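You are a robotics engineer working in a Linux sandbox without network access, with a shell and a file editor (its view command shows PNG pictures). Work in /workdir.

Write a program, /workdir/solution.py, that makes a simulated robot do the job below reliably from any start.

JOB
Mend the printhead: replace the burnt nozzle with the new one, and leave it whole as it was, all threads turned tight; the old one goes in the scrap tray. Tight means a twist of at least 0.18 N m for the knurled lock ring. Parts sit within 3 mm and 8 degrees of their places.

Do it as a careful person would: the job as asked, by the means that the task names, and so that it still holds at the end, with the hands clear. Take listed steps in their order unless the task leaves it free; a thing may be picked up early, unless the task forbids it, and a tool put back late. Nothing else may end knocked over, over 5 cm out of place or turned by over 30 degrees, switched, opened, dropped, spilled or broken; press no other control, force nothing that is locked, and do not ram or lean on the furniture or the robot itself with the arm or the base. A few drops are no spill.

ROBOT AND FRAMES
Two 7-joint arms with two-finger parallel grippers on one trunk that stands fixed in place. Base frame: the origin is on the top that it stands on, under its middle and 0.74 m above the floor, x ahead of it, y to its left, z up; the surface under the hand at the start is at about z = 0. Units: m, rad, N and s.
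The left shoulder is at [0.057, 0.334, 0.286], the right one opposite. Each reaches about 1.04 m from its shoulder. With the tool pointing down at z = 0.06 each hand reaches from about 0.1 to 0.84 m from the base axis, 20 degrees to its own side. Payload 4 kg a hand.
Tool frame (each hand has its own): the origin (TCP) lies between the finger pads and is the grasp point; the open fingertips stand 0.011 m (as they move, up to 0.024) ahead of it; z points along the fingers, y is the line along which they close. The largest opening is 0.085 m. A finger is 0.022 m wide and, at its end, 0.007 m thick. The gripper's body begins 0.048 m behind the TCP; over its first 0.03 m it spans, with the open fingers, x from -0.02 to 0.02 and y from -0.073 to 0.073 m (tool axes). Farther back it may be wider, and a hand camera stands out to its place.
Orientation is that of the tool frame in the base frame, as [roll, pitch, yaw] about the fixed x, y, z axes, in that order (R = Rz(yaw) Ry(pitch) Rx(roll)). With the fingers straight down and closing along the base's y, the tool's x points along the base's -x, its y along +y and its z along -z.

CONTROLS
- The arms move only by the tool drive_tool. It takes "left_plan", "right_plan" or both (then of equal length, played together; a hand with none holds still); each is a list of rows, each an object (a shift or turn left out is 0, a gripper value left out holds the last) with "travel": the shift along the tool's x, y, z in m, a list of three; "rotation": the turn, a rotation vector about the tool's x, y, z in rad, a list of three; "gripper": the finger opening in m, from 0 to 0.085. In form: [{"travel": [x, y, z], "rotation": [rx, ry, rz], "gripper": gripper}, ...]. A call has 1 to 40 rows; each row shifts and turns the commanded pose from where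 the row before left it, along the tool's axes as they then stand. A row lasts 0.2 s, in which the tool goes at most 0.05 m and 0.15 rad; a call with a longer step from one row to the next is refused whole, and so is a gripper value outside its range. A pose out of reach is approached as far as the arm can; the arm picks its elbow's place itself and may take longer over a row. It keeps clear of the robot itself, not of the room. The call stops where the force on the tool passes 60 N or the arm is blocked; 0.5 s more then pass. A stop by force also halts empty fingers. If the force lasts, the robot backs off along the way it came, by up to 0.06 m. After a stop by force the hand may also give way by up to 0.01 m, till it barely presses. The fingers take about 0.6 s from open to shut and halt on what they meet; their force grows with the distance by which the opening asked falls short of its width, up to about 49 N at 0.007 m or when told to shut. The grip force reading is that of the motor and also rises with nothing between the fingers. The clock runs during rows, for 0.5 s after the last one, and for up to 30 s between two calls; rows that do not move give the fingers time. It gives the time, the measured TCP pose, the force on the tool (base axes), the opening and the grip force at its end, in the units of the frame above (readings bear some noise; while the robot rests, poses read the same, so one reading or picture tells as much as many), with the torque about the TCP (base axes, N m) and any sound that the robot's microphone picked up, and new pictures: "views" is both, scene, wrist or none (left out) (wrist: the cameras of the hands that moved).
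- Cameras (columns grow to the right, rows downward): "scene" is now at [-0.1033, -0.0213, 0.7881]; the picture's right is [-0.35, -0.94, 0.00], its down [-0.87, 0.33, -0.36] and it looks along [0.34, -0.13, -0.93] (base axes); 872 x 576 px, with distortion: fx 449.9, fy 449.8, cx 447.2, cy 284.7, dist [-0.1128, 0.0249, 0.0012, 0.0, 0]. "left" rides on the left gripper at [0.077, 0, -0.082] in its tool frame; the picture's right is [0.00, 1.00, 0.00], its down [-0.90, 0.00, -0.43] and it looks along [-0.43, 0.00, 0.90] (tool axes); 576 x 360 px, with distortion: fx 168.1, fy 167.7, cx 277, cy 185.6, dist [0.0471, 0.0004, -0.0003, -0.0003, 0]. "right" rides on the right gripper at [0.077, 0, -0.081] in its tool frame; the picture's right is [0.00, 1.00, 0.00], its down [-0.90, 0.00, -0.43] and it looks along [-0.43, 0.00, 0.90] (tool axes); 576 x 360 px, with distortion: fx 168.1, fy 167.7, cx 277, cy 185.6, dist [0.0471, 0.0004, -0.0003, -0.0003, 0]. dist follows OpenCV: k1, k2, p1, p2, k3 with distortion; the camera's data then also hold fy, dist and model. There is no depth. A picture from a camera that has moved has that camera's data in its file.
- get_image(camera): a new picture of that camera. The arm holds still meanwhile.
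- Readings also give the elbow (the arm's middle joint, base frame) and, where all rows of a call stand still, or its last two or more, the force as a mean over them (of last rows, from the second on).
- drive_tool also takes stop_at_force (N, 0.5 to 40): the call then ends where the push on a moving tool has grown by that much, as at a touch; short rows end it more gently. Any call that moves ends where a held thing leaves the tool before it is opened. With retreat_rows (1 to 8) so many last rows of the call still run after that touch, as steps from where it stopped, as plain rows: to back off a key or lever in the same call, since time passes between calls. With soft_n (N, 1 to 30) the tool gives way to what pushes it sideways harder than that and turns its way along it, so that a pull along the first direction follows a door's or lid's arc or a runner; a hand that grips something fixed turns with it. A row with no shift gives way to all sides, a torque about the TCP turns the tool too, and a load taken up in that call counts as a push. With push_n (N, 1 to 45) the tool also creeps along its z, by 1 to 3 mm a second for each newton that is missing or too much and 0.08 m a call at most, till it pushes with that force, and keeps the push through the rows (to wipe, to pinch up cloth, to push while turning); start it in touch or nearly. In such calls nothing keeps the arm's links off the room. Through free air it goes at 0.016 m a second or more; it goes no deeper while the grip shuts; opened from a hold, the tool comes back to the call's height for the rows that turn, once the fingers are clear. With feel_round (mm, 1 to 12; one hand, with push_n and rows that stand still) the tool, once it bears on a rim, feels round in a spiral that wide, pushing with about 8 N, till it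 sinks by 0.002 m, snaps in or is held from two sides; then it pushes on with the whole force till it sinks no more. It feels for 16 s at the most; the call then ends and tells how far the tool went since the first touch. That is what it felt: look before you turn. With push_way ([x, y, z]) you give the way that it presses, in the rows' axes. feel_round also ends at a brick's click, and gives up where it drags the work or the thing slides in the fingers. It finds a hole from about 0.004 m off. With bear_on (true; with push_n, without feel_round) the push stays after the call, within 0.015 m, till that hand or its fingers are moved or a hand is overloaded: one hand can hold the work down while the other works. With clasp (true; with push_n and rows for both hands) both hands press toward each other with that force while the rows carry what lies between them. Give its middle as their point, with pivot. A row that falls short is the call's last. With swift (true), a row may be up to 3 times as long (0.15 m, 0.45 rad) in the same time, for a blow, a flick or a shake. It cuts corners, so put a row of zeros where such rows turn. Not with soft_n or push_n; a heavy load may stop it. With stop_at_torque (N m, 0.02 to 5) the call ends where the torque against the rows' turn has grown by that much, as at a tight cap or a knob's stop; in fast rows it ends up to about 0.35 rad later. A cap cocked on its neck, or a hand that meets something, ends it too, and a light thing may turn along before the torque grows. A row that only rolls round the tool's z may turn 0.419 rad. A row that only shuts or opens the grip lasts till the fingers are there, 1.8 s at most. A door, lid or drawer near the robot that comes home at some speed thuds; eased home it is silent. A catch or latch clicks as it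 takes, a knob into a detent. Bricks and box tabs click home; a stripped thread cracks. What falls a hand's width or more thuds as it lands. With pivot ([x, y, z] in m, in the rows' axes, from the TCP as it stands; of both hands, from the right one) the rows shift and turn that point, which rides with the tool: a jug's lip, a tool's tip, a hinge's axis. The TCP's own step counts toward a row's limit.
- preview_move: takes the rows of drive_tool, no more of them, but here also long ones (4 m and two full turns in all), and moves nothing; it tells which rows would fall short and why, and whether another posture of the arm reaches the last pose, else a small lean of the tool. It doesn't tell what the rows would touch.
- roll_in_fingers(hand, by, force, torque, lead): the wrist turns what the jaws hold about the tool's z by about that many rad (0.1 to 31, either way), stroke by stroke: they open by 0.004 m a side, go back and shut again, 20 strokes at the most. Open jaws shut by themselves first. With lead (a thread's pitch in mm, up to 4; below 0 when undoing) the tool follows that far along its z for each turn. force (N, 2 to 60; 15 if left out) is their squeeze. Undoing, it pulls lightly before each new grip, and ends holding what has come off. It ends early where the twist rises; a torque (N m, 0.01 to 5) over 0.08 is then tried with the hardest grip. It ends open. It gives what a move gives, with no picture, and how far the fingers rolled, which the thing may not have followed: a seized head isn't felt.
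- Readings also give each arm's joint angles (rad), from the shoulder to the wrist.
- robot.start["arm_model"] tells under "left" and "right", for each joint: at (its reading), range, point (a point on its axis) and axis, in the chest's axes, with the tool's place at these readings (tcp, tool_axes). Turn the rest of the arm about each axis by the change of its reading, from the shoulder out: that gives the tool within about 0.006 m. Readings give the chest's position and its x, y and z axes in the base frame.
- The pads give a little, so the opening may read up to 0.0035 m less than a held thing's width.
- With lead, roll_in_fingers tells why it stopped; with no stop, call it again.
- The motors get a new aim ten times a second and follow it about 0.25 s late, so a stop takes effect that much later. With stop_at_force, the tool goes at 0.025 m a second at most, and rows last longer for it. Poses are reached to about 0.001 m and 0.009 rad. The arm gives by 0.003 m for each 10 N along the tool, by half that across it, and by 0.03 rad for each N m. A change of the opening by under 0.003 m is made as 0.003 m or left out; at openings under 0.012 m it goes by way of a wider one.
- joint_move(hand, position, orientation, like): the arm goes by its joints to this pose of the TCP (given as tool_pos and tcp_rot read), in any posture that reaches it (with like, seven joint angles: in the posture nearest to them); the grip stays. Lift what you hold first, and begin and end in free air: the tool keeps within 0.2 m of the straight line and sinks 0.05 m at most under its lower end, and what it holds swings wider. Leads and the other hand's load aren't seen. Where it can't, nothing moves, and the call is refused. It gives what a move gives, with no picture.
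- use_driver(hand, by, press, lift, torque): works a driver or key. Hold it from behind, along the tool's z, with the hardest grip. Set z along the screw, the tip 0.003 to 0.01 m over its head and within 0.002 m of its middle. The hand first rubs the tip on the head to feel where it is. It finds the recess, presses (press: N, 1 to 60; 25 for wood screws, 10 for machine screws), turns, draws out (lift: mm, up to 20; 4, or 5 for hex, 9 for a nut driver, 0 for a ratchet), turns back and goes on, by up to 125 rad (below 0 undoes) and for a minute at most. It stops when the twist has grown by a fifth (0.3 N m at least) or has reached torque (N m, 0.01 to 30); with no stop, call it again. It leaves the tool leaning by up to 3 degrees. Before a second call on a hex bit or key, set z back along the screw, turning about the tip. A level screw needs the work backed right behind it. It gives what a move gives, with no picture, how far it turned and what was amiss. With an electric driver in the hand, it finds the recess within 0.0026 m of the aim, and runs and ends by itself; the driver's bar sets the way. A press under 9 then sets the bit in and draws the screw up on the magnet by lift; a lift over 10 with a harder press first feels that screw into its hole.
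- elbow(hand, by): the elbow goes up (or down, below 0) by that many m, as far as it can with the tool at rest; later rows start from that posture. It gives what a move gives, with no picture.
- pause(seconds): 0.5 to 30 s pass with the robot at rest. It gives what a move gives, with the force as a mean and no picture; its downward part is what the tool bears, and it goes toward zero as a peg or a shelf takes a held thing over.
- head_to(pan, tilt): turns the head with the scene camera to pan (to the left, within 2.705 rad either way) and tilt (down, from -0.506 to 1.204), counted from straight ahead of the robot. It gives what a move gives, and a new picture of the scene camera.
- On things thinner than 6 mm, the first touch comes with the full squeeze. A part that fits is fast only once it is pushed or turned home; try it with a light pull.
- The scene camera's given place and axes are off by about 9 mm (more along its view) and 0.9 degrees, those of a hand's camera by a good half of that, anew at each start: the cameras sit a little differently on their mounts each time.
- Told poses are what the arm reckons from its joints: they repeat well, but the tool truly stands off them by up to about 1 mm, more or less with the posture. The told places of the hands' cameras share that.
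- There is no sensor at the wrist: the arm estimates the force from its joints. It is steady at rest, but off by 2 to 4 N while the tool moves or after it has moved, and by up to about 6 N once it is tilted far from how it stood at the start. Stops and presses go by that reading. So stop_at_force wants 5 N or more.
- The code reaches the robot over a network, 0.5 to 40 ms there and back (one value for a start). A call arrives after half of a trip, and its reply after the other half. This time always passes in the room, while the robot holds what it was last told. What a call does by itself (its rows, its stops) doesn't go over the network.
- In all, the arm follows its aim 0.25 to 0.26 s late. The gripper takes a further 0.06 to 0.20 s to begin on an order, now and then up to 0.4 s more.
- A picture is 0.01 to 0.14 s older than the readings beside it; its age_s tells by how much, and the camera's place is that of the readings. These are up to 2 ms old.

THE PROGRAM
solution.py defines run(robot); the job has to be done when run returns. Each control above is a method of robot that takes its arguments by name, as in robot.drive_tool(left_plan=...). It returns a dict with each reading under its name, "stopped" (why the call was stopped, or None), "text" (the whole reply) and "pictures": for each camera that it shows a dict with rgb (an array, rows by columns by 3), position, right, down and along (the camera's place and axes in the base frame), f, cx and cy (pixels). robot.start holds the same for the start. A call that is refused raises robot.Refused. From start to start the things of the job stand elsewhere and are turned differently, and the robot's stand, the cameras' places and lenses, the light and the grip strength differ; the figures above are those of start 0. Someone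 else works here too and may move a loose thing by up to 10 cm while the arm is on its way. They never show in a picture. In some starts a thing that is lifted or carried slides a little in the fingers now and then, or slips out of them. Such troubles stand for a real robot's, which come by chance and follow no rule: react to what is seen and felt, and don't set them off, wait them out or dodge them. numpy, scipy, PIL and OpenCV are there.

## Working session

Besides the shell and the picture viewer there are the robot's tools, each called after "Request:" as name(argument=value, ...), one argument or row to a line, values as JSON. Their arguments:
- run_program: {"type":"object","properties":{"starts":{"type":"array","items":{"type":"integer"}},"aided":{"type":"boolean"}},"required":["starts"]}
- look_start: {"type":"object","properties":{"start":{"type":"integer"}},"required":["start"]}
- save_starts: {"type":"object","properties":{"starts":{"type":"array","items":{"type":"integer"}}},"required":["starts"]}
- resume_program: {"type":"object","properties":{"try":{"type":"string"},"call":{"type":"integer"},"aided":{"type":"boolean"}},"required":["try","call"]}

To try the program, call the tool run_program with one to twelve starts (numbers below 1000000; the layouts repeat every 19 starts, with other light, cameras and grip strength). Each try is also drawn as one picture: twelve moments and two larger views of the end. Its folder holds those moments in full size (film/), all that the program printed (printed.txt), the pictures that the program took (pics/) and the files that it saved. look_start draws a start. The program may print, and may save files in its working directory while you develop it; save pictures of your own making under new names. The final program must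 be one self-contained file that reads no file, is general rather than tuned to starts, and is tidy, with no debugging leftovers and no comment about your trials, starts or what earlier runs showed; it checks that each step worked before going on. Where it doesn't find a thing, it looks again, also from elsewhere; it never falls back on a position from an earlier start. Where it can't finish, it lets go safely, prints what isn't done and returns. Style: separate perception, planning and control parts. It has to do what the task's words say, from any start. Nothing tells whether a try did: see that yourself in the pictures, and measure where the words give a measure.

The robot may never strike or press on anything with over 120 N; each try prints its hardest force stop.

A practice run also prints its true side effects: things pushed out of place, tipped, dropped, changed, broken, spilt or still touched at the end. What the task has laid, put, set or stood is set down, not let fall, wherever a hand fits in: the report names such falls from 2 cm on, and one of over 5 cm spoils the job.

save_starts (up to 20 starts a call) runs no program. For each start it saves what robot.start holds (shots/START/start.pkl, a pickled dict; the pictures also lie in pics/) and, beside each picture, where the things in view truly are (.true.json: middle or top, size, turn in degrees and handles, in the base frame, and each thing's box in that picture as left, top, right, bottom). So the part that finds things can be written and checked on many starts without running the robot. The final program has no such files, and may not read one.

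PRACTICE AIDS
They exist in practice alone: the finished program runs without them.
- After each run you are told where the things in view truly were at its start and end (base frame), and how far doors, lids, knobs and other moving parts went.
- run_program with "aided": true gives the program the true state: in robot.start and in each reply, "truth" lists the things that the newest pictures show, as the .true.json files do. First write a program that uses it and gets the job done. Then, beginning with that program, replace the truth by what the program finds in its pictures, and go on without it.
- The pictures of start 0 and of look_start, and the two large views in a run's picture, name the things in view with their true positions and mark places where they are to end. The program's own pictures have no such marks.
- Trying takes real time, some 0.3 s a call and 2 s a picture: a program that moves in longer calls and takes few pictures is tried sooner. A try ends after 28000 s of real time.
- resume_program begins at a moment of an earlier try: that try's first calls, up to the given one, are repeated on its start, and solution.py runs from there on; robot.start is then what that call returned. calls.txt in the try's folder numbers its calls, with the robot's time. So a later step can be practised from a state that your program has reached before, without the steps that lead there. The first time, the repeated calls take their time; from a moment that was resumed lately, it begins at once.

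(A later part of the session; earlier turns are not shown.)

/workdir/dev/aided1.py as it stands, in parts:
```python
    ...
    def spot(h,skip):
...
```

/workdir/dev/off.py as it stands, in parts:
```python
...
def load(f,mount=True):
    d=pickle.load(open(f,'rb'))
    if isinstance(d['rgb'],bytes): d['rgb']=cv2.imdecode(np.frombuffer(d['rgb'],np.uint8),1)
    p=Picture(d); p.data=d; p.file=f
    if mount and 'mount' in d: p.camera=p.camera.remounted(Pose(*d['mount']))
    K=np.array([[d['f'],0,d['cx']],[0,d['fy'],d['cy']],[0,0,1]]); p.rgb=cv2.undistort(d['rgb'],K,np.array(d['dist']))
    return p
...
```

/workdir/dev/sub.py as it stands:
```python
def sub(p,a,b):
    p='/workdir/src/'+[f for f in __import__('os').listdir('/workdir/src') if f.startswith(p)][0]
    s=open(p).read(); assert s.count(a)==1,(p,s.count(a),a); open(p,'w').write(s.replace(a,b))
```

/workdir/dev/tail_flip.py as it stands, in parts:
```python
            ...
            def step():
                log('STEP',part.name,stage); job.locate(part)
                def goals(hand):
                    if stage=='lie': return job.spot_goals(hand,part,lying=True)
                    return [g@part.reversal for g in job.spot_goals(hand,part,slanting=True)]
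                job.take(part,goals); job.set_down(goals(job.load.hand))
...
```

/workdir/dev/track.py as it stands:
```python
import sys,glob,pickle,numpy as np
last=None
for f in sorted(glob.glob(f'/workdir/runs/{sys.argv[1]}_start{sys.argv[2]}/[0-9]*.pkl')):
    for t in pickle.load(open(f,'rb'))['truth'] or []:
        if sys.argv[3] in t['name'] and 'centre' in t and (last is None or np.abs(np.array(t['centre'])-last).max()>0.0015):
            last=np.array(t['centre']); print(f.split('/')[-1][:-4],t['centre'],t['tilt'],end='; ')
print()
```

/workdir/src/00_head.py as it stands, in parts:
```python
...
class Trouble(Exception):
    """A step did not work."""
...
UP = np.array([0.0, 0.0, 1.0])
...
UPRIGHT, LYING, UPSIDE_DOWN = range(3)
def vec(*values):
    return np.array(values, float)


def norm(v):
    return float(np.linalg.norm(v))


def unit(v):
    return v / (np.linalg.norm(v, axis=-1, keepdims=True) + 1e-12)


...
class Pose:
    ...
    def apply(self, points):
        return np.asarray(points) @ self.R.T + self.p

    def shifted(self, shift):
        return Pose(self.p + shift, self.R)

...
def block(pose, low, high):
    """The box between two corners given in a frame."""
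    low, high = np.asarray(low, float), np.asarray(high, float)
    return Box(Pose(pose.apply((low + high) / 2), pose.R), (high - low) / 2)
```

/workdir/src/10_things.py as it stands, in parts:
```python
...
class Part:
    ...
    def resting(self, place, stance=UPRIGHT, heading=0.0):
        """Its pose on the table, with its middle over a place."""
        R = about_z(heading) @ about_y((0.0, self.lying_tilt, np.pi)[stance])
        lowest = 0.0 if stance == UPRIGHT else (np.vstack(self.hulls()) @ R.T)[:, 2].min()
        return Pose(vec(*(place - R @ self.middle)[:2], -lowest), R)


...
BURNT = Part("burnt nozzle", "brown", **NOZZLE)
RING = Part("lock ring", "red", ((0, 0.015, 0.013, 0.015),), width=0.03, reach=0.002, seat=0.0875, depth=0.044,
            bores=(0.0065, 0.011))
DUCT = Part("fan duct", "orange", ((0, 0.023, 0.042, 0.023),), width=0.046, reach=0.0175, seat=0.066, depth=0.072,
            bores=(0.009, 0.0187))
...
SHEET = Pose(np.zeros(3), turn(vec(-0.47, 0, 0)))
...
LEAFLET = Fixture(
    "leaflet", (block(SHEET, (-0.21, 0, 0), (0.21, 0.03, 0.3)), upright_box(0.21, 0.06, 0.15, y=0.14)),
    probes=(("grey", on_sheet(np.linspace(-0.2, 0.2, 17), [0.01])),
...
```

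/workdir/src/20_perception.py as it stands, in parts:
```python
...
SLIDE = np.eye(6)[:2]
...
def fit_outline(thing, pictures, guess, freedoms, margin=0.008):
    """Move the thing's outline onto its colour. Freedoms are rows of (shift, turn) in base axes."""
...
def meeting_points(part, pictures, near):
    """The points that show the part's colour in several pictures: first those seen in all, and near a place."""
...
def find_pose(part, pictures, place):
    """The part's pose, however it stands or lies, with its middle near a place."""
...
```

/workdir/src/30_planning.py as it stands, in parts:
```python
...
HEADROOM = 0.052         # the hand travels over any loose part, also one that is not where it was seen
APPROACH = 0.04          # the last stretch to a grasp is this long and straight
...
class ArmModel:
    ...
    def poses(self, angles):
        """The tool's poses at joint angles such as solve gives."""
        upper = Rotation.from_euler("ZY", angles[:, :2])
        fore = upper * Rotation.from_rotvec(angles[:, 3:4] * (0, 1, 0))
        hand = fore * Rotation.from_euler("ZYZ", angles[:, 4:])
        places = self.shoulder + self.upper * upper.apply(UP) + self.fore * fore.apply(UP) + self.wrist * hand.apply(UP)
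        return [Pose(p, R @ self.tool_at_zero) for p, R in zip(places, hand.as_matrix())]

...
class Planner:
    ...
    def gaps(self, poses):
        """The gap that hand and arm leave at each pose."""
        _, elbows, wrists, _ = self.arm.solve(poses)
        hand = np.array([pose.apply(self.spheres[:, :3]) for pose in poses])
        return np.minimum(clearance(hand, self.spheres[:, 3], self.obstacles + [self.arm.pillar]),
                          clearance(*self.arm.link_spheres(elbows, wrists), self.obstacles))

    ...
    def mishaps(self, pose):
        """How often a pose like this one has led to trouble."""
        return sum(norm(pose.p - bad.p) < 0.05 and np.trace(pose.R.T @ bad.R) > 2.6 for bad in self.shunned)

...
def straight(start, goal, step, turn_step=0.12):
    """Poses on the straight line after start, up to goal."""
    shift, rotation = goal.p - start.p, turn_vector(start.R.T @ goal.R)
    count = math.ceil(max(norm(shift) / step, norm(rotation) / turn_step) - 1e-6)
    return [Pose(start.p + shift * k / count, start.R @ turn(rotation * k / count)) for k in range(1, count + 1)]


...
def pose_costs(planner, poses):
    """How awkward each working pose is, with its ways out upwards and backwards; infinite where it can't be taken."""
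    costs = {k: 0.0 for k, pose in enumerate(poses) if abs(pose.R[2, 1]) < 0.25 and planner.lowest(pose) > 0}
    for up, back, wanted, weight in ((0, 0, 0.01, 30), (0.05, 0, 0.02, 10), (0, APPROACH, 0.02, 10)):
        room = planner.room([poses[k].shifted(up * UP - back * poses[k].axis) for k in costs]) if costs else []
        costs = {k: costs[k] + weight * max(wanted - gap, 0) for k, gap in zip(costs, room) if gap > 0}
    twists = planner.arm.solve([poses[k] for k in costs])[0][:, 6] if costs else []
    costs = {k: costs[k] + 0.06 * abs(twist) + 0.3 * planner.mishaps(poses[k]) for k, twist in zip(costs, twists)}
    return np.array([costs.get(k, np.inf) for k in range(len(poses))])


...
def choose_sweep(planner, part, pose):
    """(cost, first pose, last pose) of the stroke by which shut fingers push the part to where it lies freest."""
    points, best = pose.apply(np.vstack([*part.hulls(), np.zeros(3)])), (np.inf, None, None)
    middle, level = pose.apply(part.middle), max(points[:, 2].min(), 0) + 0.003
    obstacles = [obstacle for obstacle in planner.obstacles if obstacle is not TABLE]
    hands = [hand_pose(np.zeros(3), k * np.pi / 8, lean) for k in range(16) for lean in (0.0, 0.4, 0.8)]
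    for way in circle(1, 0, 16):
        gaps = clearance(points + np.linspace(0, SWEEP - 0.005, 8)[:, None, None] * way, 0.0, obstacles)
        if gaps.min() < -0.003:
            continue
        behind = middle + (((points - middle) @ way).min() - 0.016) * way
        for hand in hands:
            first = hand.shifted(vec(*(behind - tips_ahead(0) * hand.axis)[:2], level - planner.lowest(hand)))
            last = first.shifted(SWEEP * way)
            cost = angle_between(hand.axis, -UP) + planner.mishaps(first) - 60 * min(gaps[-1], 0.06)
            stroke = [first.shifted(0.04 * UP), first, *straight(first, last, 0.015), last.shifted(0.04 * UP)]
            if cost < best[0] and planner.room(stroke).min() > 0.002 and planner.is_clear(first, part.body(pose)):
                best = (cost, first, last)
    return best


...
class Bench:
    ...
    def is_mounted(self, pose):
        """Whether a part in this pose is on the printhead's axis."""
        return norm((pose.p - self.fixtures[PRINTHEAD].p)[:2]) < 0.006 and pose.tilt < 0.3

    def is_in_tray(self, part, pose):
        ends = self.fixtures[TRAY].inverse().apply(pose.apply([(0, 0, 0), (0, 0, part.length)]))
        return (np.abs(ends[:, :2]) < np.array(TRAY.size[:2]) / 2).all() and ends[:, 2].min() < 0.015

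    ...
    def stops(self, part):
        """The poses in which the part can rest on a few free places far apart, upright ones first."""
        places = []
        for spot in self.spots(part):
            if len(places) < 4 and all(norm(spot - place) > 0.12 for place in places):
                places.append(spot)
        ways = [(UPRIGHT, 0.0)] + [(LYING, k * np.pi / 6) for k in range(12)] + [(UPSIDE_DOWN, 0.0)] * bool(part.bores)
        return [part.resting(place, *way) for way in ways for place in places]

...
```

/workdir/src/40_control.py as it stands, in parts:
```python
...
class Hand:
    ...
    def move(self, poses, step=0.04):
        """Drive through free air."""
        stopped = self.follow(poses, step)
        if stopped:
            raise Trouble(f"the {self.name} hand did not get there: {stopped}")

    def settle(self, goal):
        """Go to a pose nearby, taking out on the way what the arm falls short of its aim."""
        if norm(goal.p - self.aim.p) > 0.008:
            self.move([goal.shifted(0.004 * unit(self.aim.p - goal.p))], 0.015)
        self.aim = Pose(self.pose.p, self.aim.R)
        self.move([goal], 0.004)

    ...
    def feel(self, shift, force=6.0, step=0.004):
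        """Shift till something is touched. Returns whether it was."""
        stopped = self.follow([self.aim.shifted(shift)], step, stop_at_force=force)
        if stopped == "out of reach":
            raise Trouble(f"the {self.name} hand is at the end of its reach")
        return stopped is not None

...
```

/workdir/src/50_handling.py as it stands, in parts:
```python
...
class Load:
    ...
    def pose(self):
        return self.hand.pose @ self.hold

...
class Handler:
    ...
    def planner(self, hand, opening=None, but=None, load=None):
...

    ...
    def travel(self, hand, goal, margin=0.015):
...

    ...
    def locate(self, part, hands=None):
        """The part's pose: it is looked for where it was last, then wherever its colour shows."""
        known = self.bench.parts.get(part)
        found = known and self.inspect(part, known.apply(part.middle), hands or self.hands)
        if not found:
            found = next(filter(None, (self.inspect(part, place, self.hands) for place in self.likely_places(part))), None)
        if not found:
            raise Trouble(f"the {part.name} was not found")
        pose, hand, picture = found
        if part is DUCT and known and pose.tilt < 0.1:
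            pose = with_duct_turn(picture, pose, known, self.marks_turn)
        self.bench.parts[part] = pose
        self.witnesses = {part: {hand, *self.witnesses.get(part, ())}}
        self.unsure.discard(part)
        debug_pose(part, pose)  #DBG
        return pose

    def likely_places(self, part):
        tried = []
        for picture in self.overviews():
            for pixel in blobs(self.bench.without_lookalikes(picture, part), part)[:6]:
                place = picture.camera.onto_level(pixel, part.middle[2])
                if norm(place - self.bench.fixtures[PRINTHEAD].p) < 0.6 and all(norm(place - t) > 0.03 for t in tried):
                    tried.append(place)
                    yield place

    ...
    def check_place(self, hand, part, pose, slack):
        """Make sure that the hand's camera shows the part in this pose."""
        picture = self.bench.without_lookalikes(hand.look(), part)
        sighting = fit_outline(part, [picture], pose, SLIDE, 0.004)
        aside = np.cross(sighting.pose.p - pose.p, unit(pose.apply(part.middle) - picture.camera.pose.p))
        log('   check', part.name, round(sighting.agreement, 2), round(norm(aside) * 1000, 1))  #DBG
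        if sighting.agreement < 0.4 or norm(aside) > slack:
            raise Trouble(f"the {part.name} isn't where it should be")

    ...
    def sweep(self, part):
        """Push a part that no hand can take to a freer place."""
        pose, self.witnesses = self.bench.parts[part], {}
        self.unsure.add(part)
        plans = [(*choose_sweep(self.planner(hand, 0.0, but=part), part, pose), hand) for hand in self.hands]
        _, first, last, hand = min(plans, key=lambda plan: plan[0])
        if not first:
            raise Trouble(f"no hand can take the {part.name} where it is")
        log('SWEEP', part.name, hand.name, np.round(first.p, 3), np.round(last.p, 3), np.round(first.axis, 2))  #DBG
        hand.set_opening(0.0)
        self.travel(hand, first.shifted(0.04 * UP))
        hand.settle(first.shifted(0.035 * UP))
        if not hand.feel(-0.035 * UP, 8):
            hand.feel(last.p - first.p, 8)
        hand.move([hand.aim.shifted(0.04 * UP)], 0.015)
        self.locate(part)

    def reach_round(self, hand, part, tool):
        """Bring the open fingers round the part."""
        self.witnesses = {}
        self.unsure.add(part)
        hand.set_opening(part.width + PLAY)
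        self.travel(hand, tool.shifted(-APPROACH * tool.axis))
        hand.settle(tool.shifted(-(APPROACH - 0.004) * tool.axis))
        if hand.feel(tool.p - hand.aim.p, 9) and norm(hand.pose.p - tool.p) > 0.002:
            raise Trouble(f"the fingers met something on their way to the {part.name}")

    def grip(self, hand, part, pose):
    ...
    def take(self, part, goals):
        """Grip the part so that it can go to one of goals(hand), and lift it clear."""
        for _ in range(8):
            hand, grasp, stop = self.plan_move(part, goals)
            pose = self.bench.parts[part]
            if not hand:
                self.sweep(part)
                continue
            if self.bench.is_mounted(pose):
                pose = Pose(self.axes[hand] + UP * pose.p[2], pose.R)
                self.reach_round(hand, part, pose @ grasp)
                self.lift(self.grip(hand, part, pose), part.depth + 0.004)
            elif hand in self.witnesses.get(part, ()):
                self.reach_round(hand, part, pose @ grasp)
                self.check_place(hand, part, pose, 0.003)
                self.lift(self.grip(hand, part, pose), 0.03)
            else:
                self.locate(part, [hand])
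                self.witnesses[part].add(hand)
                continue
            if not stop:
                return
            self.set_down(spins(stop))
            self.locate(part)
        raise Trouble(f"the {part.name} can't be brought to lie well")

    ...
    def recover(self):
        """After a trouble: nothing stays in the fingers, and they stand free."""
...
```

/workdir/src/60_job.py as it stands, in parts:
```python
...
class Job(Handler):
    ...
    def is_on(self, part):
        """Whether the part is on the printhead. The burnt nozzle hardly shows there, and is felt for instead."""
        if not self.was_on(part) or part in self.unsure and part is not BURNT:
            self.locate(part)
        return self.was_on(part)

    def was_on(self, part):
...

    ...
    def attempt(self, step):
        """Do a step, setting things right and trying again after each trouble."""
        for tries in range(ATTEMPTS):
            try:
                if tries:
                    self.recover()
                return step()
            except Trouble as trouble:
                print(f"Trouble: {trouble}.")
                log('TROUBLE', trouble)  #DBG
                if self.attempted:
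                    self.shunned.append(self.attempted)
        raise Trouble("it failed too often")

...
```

```bash
cd /workdir && cat > dev/t_hol.py <<'E'
exec(open('/workdir/dev/off.py').read())
def log(*a): pass
part,name={'ring':(RING,'lock ring'),'duct':(DUCT,'fan duct')}[sys.argv[1]]; out=[];seen=[]
for d in sorted(glob.glob('runs/019_start*')+glob.glob('runs/02[6-9]_start*')+glob.glob('runs/02[23]_start4*')):
    cur=[]
    for l in open(d+'/log.txt'):
        w=l.split()
        if len(w)>3 and w[1]=='picture' and w[3]=='look_round': cur.append(f"{d}/{int(w[0][1:]):03d}_look_round.pkl")
        elif l.startswith('LOCATED'):
            if name in l and ' age 0 ' in l and len(cur)>=3:
                c=np.array(eval(l.split('| true ')[1].split(']')[0]+']')); tilt=int(l.split('] ')[1].split()[0])
                if not any(norm(c-s)<0.003 for s in seen):
                    seen.append(c); ps=[load(f) for f in cur[-3:]]; pts=meeting_points(part,ps,c)
                    if not pts: print('none',cur[-3]); continue
                    s=find_pose(part,ps,pts[0]); e=norm(s.pose.apply(part.middle)-c)*1000; out.append((tilt,e,s.agreement))
                    if e>3 or abs(math.degrees(s.pose.tilt)-tilt)>5: print(cur[-3],round(e,1),tilt,round(math.degrees(s.pose.tilt)),round(s.agreement,2))
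            cur=[]
a=np.array(out); print(name,len(a),np.unique(a[:,0],return_counts=True),np.percentile(a[:,1],[50,90,100]).round(1),a[:,2].min())
E
export OMP_NUM_THREADS=1; python3 dev/t_hol.py ring > /tmp/a.txt & python3 dev/t_hol.py duct > /tmp/b.txt; wait; cat /tmp/a.txt /tmp/b.txt; python3 - <<'E'
exec(open('/workdir/dev/off.py').read())
for d in sorted(glob.glob('runs/026_start*')):
    L=open(d+'/log.txt').read().split('\n'); last=None; r=[]
    for i,l in enumerate(L):
        if l.startswith('LOCATED burnt'): w=l.split(); last=BURNT.resting(vec(*map(float,w[3:6])),LYING,math.radians(float(w[9]))); last=last.shifted((vec(*map(float,w[3:6]))-last.apply(UP*0.0225))*(1,1,0))
        if l.startswith('   check burnt'):
            p=load(f"{d}/{int(L[i-1].split()[0][1:]):03d}_check_place.pkl"); r.append((l.split()[3],round(float(fit_outline(BURNT,[p],last,SLIDE,0.004).agreement),2)))
    print(d,r)
E
echo == 63; N=30 dev/T 026 63 "STEP screw" "STEP press"
```

```text
lock ring 36 (array([  0.,  90., 180.]), array([26,  7,  3])) [1.1 1.9 2.6] 0.8573892436810601
fan duct 25 (array([  0.,  90., 180.]), array([19,  5,  1])) [0.9 1.9 2.4] 0.8807819125265729
runs/026_start57 [('0.93', 0.93), ('0.85', 0.9)]
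runs/026_start58 [('0.9', 0.94), ('0.8', 0.85)]
runs/026_start61 [('0.9', 0.93), ('0.42', 0.59)]
runs/026_start63 [('0.91', 0.91), ('0.88', 0.93)]
runs/026_start64 [('0.27', 0.47), ('0.25', 0.48), ('0.31', 0.47), ('0.34', 0.51), ('0.33', 0.54), ('0.26', 0.48), ('0.34', 0.52)]
runs/026_start65 [('0.79', 0.91), ('0.89', 0.91), ('0.75', 0.78)]
runs/026_start66 [('0.86', 0.89), ('0.91', 0.91)]
runs/026_start68 [('0.81', 0.84), ('0.95', 0.95)]
== 63
L 0.171 0.007 0.006 tilt 180.0 head 0 T179
G [left inf right 1.76] [ -3. 10. -13.] 135
 check 0.91 0.4
LOWERED [-0.5 -0.5 -1. ]
L 0.369 0.105 0.015 tilt 90.0 head -57 T90 a0 [0. 0.3 0. ]
G [left inf right 2.22] [-13. 0. 23.] 60
 check 0.81 0.8
TROUBLE the right hand did not get there: stopped in row 8 right hand: the held thing left the tool; the commanded pose is now the
L 0.381 0.081 0.006 tilt 180.0 head 0 T180 a0 [-0.6 -0. -0.5]
G [left 2.21 right 2.13] [ 8. 8. -13.] 135
 check 0.79 0.3
LOWERED [ 0.1 -0. -0.1]
L 0.383 0.107 0.015 tilt 90.0 head -91 T90 a0 [-0.7 0.2 0. ]
G [left 1.8 right 1.77] [-11. 0. 26.] 45
 check 0.73 0.8
LOWERED [-0.3 -1. -1.5]
L 0.369 0.104 0.006 tilt 180.0 head 0 T180 a0 [-0.4 -0.2 -0.5]
G [left 2.16 right 2.13] [ 5. 9. -13.] 135
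 check 0.79 1.1
LOWERED [ 0.3 -0.2 0.7]
L 0.377 0.106 0.015 tilt 90.0 head -89 T90 a0 [-0.6 0.3 0. ]
G [left 2.11 right 2.08] [-11. 0. 26.] 45
 check 0.73 0.9
LOWERED [ 0.2 -0.5 -1.6]
L 0.369 0.104 0.006 tilt 180.0 head 0 T180 a0 [-0.1 -0.2 -0.5]
G [left 2.16 right 2.13] [ 5. 9. -13.] 135
 check 0.79 1.2
LOWERED [ 0.7 -0.6 -0.8]
L 0.371 0.106 0.015 tilt 90.0 head -90 T90 a0 [-0.7 0.4 0. ]
G [left 2.15 right 2.12] [-11. 0. 26.] 45
```

```bash
cd /workdir && W=200 N=70 dev/T 026 66 "STEP put the new" "END" | grep -v "^LOWERED\|check" | awk 'length>0' | cut -c1-175; python3 dev/track.py 026 66 duct; python3 dev/track.py 026 66 ring
```

```text
L 0.165 0.195 0.022 tilt 0.0 head 0 T0
G [left 0.56 right 0.19] [ 0. 0. 48.] 0
DROP [0.411 0.141 0.089]
TROUBLE the has left the fingers
L 0.415 0.064 0.008 tilt 98.0 head 95 T98 a1 [-0.2 0.4 0.5]
G [left 2.4 right 2.52] [-20. 0. 36.] 90
TROUBLE the fingers met something on their way to the new nozzle
L 0.415 0.064 0.008 tilt 98.0 head 96 T98 a1 [-0.3 0.4 0.5]
G [left inf right inf] None
SWEEP left [0.415 0.026 0.027] [0.415 0.086 0.027] [ 0. 0. -1.]
L 0.413 0.121 0.008 tilt 98.0 head 99 T98 a9 [0.5 1.3 0.5]
G [left inf right inf] None
SWEEP left [0.412 0.083 0.027] [0.412 0.143 0.027] [ 0. 0. -1.]
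L 0.408 0.179 0.008 tilt 98.0 head 106 T98
G [left inf right inf] None
SWEEP left [0.406 0.142 0.027] [0.406 0.202 0.027] [ 0. 0. -1.]
L 0.399 0.221 0.008 tilt 98.0 head 159 T98
G [left inf right 2.31] [-22. 0. 36.] 90
L 0.398 0.220 0.008 tilt 98.0 head 161 T98
G [left inf right 2.31] [-22. 0. 36.] 90
DROP [0.427 0.15 0.137]
TROUBLE the has left the fingers
L 0.433 0.224 0.008 tilt 98.0 head -64 T98
G [left inf right inf] None
SWEEP left [0.438 0.188 0.027] [0.438 0.248 0.027] [ 0. 0. -1.]
L 0.434 0.226 0.008 tilt 98.0 head -65 T98
G [left inf right inf] None
SWEEP left [0.438 0.19 0.027] [0.438 0.25 0.027] [ 0. 0. -1.]
L 0.427 0.271 0.008 tilt 98.0 head -14 T98
G [left inf right inf] None
SWEEP left [0.439 0.24 0.029] [0.416 0.296 0.029] [ 0.28 0.28 -0.92]
L 0.405 0.311 0.008 tilt 98.0 head 11 T98
G [left inf right inf] None
SWEEP left [0.415 0.287 0.027] [0.415 0.347 0.027] [ 0. 0. -1.]
L 0.404 0.368 0.008 tilt 98.0 head -9 T98
G [left inf right inf] None
SWEEP left [0.413 0.344 0.027] [0.413 0.404 0.027] [ 0. 0. -1.]
L 0.402 0.428 0.008 tilt 98.0 head -10 T98
G [left inf right inf] None
G [left 2.16 right inf] [-22. 0. 36.] 90
L 0.346 0.003 0.008 tilt 98.0 head -123 T98
G [left 1.96 right inf] [-19. 0. 45.] 45
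TROUBLE the isnt where it should be
L 0.339 0.116 0.094 tilt 4.0 head -2 T98
L 0.329 0.254 0.006 tilt 180.0 head 0 T12
G [left 1.08 right 0.74] [ 0. 0. -12.] 180
L 0.329 0.252 0.006 tilt 180.0 head 0 T12
G [left 1.14 right 0.76] [ 0. 0. -12.] 180
L 0.101 0.133 0.006 tilt 180.0 head 0 T180
G [left inf right 1.79] [ -8. 8. -13.] 135
L 0.101 0.134 0.015 tilt 90.0 head -179 T90 a0 [ 0.8 -0.5 -0. ]
G [left 1.77 right inf] [-11. 0. 26.] 45
L 0.101 0.136 0.015 tilt 90.0 head 178 T90 a0 [0.5 1.9 0. ]
G [left inf right 1.46] [-6. 0. 27.] 15
NOPATH right [0.38 -0.39 0.325] [-0.19 0.05 -0.0 1.75 -0.0 1.34 -0.0] [0.042 0.139 0.031] [2.16 1.34 -0.0 1.25 0.91 1.64 -2.7]
TROUBLE there is no clear way for the right hand
L 0.101 0.134 0.015 tilt 90.0 head -179 T90 a0 [ 0.9 -0.6 0. ]
G [left 1.77 right inf] [-11. 0. 26.] 45
L 0.101 0.137 0.015 tilt 90.0 head 178 T90 a0 [0.6 2.1 0. ]
005_overviews [0.34, 0.115, 0.087] 0; 048_lower [0.221, 0.015, 0.057] 0; 221_look_round [0.221, 0.016, 0.021] 0; 703_lower [0.341, 0.113, 0.167] 0; 708_check_place [0.34, 0.115, 0.088] 0; 
007_calibrate_camera [0.34, 0.115, 0.094] 0; 535_lower [0.101, 0.134, 0.042] 180; 558_lower [0.101, 0.136, 0.05] 90; 565_look_round [0.101, 0.135, 0.015] 90; 633_lower [0.22, -0.085, 0.042] 1; 641_look_round [0.22, -0.085, 0.007] 0; 656_lower [0.341, 0.115, 0.146] 0; 664_check_place [0.34, 0.115, 0.097] 0; 684_check_place [0.34, 0.115, 0.094] 0; 
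```

```bash
cd /workdir && python3 - <<'E'
exec(open('dev/sub.py').read())
sub('50','''        if not first:
            raise''','''        if not first or self.bench.is_mounted(pose):
            raise''')
sub('50','''        self.travel(hand, first.shifted(0.04 * UP))
        hand.settle(first.shifted(0.035 * UP))
        if not hand.feel(-0.035 * UP, 8):
            hand.feel(last.p - first.p, 8)
        hand.move([hand.aim.shifted(0.04 * UP)], 0.015)
''','''        self.travel(hand, first.shifted(HEADROOM * UP))
        self.approach(hand, part, first)
        hand.feel(last.p - first.p, 8)
        hand.move([hand.aim.shifted(HEADROOM * UP)], 0.015)
''')
sub('50','''        hand.settle(tool.shifted(-(APPROACH - 0.004) * tool.axis))
        if hand.feel(tool.p - hand.aim.p, 9) and norm(hand.pose.p - tool.p) > 0.002:
            raise Trouble(f"the fingers met something on their way to the {part.name}")
''','''        self.approach(hand, part, tool)

    @staticmethod
    def approach(hand, part, tool):
        """Go the last stretch towards a part, ready to stop at a touch."""
        hand.settle(hand.aim.shifted(0.004 * unit(tool.p - hand.aim.p)))
        if hand.feel(tool.p - hand.aim.p, 9) and norm(hand.pose.p - tool.p) > 0.002:
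            raise Trouble(f"the fingers met something on their way to the {part.name}")
''')
sub('30','''        if gaps.min() < -0.003:''','''        if gaps.min() < min(gaps[0], 0) - 0.003:''')
sub('30','''stroke = [first.shifted(0.04 * UP), first, *straight(first, last, 0.015), last.shifted(0.04 * UP)]''','''stroke = [first.shifted(HEADROOM * UP), first, *straight(first, last, 0.015), last.shifted(HEADROOM * UP)]''')
sub('10',"block(SHEET, (-0.21, 0, 0), (0.21, 0.03, 0.3))","block(SHEET, (-0.214, -0.004, 0), (0.214, 0.03, 0.3))")
sub('50',"sighting.agreement < 0.4 or norm(aside)","sighting.agreement < 0.3 or norm(aside)")
sub('50','''        if part is DUCT and known and pose.tilt < 0.1:
''','''        if part.bores and known and known.stance == pose.stance == LYING and known.axis @ pose.axis < -0.7:
            pose = pose @ part.reversal     # from the side its ends look much alike
        if part is DUCT and known and pose.tilt < 0.1:
''')
sub('30',"0.3 * planner.mishaps(poses[k]) for k","0.3 * planner.mishaps(poses[k]) ** 2 for k")
sub('30',"if len(places) < 4 and all(","if len(places) < 4 and spot[0] > 0.17 and all(")
sub('50','''        for _ in range(8):
            hand, grasp, stop''','''        for _ in range(12):
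            hand, grasp, stop''')
sub('50','''    def likely_places(self''','''    def locate_loose_parts(self):
        """Bring up to date all parts that lie about."""
        for part, pose in list(self.bench.parts.items()):
            if not self.bench.is_mounted(pose) and not self.bench.is_in_tray(part, pose):
                with contextlib.suppress(Trouble):
                    self.locate(part)

    def likely_places(self''')
sub('60','''                    self.recover()
                return step()''','''                    self.recover()
                    self.locate_loose_parts()
                return step()''')
sub('60','''        if not self.was_on(part) or part in self.unsure and part is not BURNT:
            self.locate(part)
''','''        if not self.was_on(part) or part in self.unsure and part is not BURNT:
            self.locate(part)
''')
E
grep -n "is_in_tray" src/*.py
```

```text
src/30_planning.py:391:    def is_in_tray(self, part, pose):
src/50_handling.py:180:            if not self.bench.is_mounted(pose) and not self.bench.is_in_tray(part, pose):
src/60_job.py:77:        if not self.is_on(BURNT) and self.bench.is_in_tray(BURNT, self.bench.parts[BURNT]):
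src/60_job.py:90:        if not self.bench.is_in_tray(BURNT, self.locate(BURNT)):
```

```bash
cd /workdir && ls && wc -l src/*.py && cat build.sh && cat dev/tail.py dev/tail_drop.py
```

```text
build.sh
dev
lib_dev.py
mont.py
pics
runs
shots
solution.py
src
src_bak_022
start0
  149 src/00_head.py
  134 src/10_things.py
  366 src/20_perception.py
  435 src/30_planning.py
  156 src/40_control.py
  409 src/50_handling.py
  197 src/60_job.py
 1846 total
#!/bin/bash
# dev build: build.sh [extra tail file]
cd /workdir; cat src/[0-9]*.py dev/dbg.py ${1:-dev/tail.py} > solution.py; cd /tmp && python3 -c "exec(open('/workdir/solution.py').read())" && python3 -m pyflakes /workdir/solution.py 2>/dev/null
true
_run=run
def run(robot):
    try: _run(robot)
    except Exception as e:
        log(_tb.format_exc()); print('EXC',repr(e)[:150])
    h=_S['handler']
    if h.rig.readings.get('truth') is not None:
        debug_fixtures(h.bench); h.rig.look(0.0)
        log('END',{n:(t['centre'],t['tilt'],t['yaw'],_S['n']-t['n']) for n,t in _S['truth'].items()})
_DROPS={'burnt nozzle':2,'new nozzle':2,'lock ring':1,'fan duct':1}
_hover=Handler.hover
def _drop_hover(self,goals,height):
    part,hand=self.load.part,self.load.hand
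    if 'rng' not in _S: _S['rng']=np.random.default_rng(int(abs(self.axes[hand].sum())*1e9))
    rng=_S['rng']; head=self.bench.fixtures[PRINTHEAD].p
    if _DROPS[part.name]>0 and (not part.bores or rng.uniform()<0.35):
        _DROPS[part.name]-=1
        for _ in range(300):
            c=head+vec(rng.uniform(-.17,.12),rng.uniform(-.22,.2),0)
            gap=clearance((c+0.004*UP)[None,None],0.,self.bench.obstacles(part))[0]
            if not 0.008<gap<0.06 or c[0]<0.1: continue
            R=turn(vec(*rng.normal(0,0.15,2),0))@hand.aim.R
            tool=Pose(c+UP*rng.uniform(0.085,0.15),R)
            if self.planner(hand,load=load_spheres(part,self.load.hold)).room([tool])[0]>0.01 and self.try_travel(hand,tool): break
        log('DROP',part.name,np.round(tool.p,3))
        hand.set_opening(part.width+0.02); self.rig.call('pause',seconds=2); self.check_held()
    return _hover(self,goals,height)
Handler.hover=_drop_hover
_run=run
def run(robot):
    try: _run(robot)
    except Exception as e:
        log(_tb.format_exc()); print('EXC',repr(e)[:150])
    h=_S['handler']
    if h.rig.readings.get('truth') is not None:
        debug_fixtures(h.bench); h.rig.look(0.0)
        log('END',{n:(t['centre'],t['tilt'],t['yaw'],_S['n']-t['n']) for n,t in _S['truth'].items()})
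```

```bash
cd /workdir && cat src/00_head.py src/10_things.py
```

```text
"""Replace the burnt nozzle of the printhead.

The fan duct is pulled off and the lock ring unscrewed, the burnt nozzle is laid
in the scrap tray, the new one is put in the socket, and ring and duct go back on.

Parts of this file: geometry, what the things look like, perception (pictures in,
poses out), planning (poses in, paths out), control (the robot's calls) and the job.
"""
import contextlib
import copy
import itertools
import math
from dataclasses import dataclass, field, replace
from functools import cache, partial

import cv2
import numpy as np
from scipy.optimize import least_squares
from scipy.spatial.transform import Rotation

HANDS = ("left", "right")


class Trouble(Exception):
    """A step did not work."""


# ============================================================================
# Geometry
# ============================================================================

UP = np.array([0.0, 0.0, 1.0])
FINGERS_DOWN = np.diag([-1.0, 1.0, -1.0])
UPRIGHT, LYING, UPSIDE_DOWN = range(3)


def vec(*values):
    return np.array(values, float)


def norm(v):
    return float(np.linalg.norm(v))


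def unit(v):
    return v / (np.linalg.norm(v, axis=-1, keepdims=True) + 1e-12)


def wrap(angle):
    return (angle + np.pi) % (2 * np.pi) - np.pi


def turn(rotation_vector):
    return Rotation.from_rotvec(rotation_vector).as_matrix()


def turn_vector(matrix):
    return Rotation.from_matrix(matrix).as_rotvec()


def about_z(angle):
    return turn(vec(0, 0, angle))


def about_y(angle):
    return turn(vec(0, angle, 0))


def angle_between(a, b):
    return math.atan2(norm(np.cross(a, b)), float(a @ b))


def swing(a, b):
    """The shortest turn from direction a to direction b, as a rotation vector."""
    normal = np.cross(a, b)
    if norm(normal) < 1e-9:
        normal = np.cross(a, vec(0.6, 0.8, 0.0))
    return unit(normal) * angle_between(a, b)


@dataclass
class Pose:
    """A frame: its origin p and its axes R (columns)."""
    p: np.ndarray
    R: np.ndarray = field(default_factory=lambda: np.eye(3))

    @property
    def axis(self):
        return self.R[:, 2]

    @property
    def tilt(self):
        return angle_between(self.axis, UP)

    @property
    def stance(self):
        return round(self.tilt / (np.pi / 2))

    def __matmul__(self, other):
        return Pose(self.p + self.R @ other.p, self.R @ other.R)

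    def inverse(self):
        return Pose(-self.R.T @ self.p, self.R.T)

    def apply(self, points):
        return np.asarray(points) @ self.R.T + self.p

    def shifted(self, shift):
        return Pose(self.p + shift, self.R)

    def spun(self, angle):
        return Pose(self.p, self.R @ about_z(angle))


def hand_pose(position, yaw, lean=0.0):
    """Fingers down, turned by yaw and leant about their closing line."""
    return Pose(np.asarray(position, float), about_z(yaw) @ FINGERS_DOWN @ about_y(lean))


@dataclass
class Box:
    pose: Pose
    half: np.ndarray

    def distance(self, points):
        excess = np.abs((points - self.pose.p) @ self.pose.R) - self.half
        return np.linalg.norm(np.maximum(excess, 0), axis=-1) + np.minimum(excess.max(-1), 0)


@dataclass
class Cylinder:
    """From its pose's origin along its axis."""
    pose: Pose
    radius: float
    length: float

    def distance(self, points):
        local = (points - self.pose.p) @ self.pose.R
        excess = np.stack([np.hypot(local[..., 0], local[..., 1]) - self.radius,
                           np.abs(local[..., 2] - self.length / 2) - self.length / 2], -1)
        return np.linalg.norm(np.maximum(excess, 0), axis=-1) + np.minimum(excess.max(-1), 0)


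def block(pose, low, high):
    """The box between two corners given in a frame."""
    low, high = np.asarray(low, float), np.asarray(high, float)
    return Box(Pose(pose.apply((low + high) / 2), pose.R), (high - low) / 2)


# ============================================================================
# The things of the job
# ============================================================================


def circle(radius, z, count):
    angles = np.arange(count) * 2 * np.pi / count
    return np.stack([radius * np.cos(angles), radius * np.sin(angles), np.full(count, z)], 1)


def rectangle(half_x, half_y, z, count=6):
    steps = np.linspace(-1, 1, count)
    return np.array([(x * half_x, y * half_y, z) for x in steps for y in steps if max(abs(x), abs(y)) == 1])


def upright_box(half_x, half_y, height, x=0.0, y=0.0):
    return Box(Pose(vec(x, y, height / 2)), vec(half_x, half_y, height / 2))


@dataclass(frozen=True, eq=False)
class Part:
    """A round part. Its frame lies in the middle of its foot, with z along its axis."""
    name: str
    colour: str
    profile: tuple       # the stretches (z0, r0, z1, r1) that show in its colour
    width: float         # where it is gripped
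    reach: float         # the fingertips stay this far above its foot
    seat: float          # the height of its foot on the printhead
    depth: float         # how far it goes up till it is well clear of the printhead
    lying_tilt: float = np.pi / 2
    bores: tuple = ()    # of a hollow part: the radii of the hole in its top and of the mouth at its foot

    @property
    def length(self):
        return self.profile[-1][2]

    @property
    def radius(self):
        return max(stretch[3] for stretch in self.profile)

    @property
    def middle(self):
        """The middle of what shows in its colour."""
        return UP * (self.profile[0][0] + self.length) / 2

    @property
    def reversal(self):
        """The pose that takes the same room end for end."""
        return Pose(2 * self.middle, about_y(np.pi))

    def is_ready(self, pose):
        """Whether it can go to its goal from this pose. A hollow part has to be stood upright first."""
        return pose.tilt < 0.2 or not self.bores

    def hulls(self):
        return [np.vstack([circle(r0, z0, 20), circle(r1, z1, 20)]) for z0, r0, z1, r1 in self.profile]

    def body(self, pose):
        return Cylinder(pose, self.radius, self.length)

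    def resting(self, place, stance=UPRIGHT, heading=0.0):
        """Its pose on the table, with its middle over a place."""
        R = about_z(heading) @ about_y((0.0, self.lying_tilt, np.pi)[stance])
        lowest = 0.0 if stance == UPRIGHT else (np.vstack(self.hulls()) @ R.T)[:, 2].min()
        return Pose(vec(*(place - R @ self.middle)[:2], -lowest), R)


@dataclass(frozen=True, eq=False)
class Fixture:
    """A thing that stands on the table. Its frame lies on the table, with x along its long side.

    It is known either as a box of one colour or by probes: points at which a picture shows given colours."""
    name: str
    solids: tuple        # the room that it takes
    colour: str = ""
    size: tuple = ()
    probes: tuple = ()
    yaws: tuple = (0.0, np.pi)

    @property
    def middle(self):
        return UP * self.size[2] / 2

    def hulls(self):
        return [np.vstack([rectangle(self.size[0] / 2, self.size[1] / 2, z, 2) for z in (0, self.size[2])])]

    def bodies(self, pose):
        return [replace(solid, pose=pose @ solid.pose) for solid in self.solids]

    def points(self, pose):
        """Points that fill the room that it takes."""
        lattice = np.array(list(itertools.product(np.linspace(-1, 1, 5), repeat=3)))
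        return np.vstack([box.pose.apply(lattice * (box.half + 0.003)) for box in self.bodies(pose)])


NOZZLE = dict(profile=((0.018, 0.007, 0.023, 0.0085), (0.023, 0.006, 0.038, 0.006), (0.038, 0.004, 0.045, 0.001)),
              width=0.012, reach=0.0245, seat=0.0745, depth=0.034, lying_tilt=math.radians(98))
NEW = Part("new nozzle", "gold", **NOZZLE)
BURNT = Part("burnt nozzle", "brown", **NOZZLE)
RING = Part("lock ring", "red", ((0, 0.015, 0.013, 0.015),), width=0.03, reach=0.002, seat=0.0875, depth=0.044,
            bores=(0.0065, 0.011))
DUCT = Part("fan duct", "orange", ((0, 0.023, 0.042, 0.023),), width=0.046, reach=0.0175, seat=0.066, depth=0.072,
            bores=(0.009, 0.0187))
DUCT_TOP = DUCT.seat + DUCT.length
DUCT_MARKS = 12

PRINTHEAD = Fixture(
    "printhead", (upright_box(0.065, 0.045, 0.008), upright_box(0.045, 0.027, 0.066),
                  Cylinder(Pose(np.zeros(3)), 0.01, 0.094)),
    probes=(("blue", rectangle(0.058, 0.038, 0.006)), ("wood", rectangle(0.075, 0.055, 0.0)),
            ("orange", circle(0.02, DUCT_TOP - 0.002, 12))))
TRAY = Fixture(
    "scrap tray", (upright_box(0.06, 0.045, 0.004), *(upright_box(0.002, 0.045, 0.025, x=x) for x in (-0.058, 0.058)),
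                   *(upright_box(0.06, 0.002, 0.025, y=y) for y in (-0.043, 0.043))),
    colour="gold", size=(0.12, 0.09, 0.025))
HOLDER = Fixture("nozzle holder", (upright_box(0.032, 0.025, 0.028),), colour="teal", size=(0.064, 0.05, 0.028))
SHEET = Pose(np.zeros(3), turn(vec(-0.47, 0, 0)))


def on_sheet(xs, zs):
    return SHEET.apply([(x, 0, z) for x in xs for z in zs])


# The leaflet leans back, and is known by its lower edge and by the colours of its lower row of drawings.
LEAFLET = Fixture(
    "leaflet", (block(SHEET, (-0.214, -0.004, 0), (0.214, 0.03, 0.3)), upright_box(0.21, 0.06, 0.15, y=0.14)),
    probes=(("grey", on_sheet(np.linspace(-0.2, 0.2, 17), [0.01])),
            ("wood", np.array([(x, -0.012, 0) for x in np.linspace(-0.2, 0.2, 17)])),
            ("blue", on_sheet((0.083, 0.097, 0.175, 0.189), np.linspace(0.033, 0.101, 4))),
            ("orange", np.vstack([on_sheet((0.126, 0.146), (0.057, 0.077)),
                                  on_sheet((-0.008, 0.008), (0.097, 0.117)), on_sheet([-0.135], (0.083, 0.097))]))),
    yaws=(-2.7, -0.4))
```

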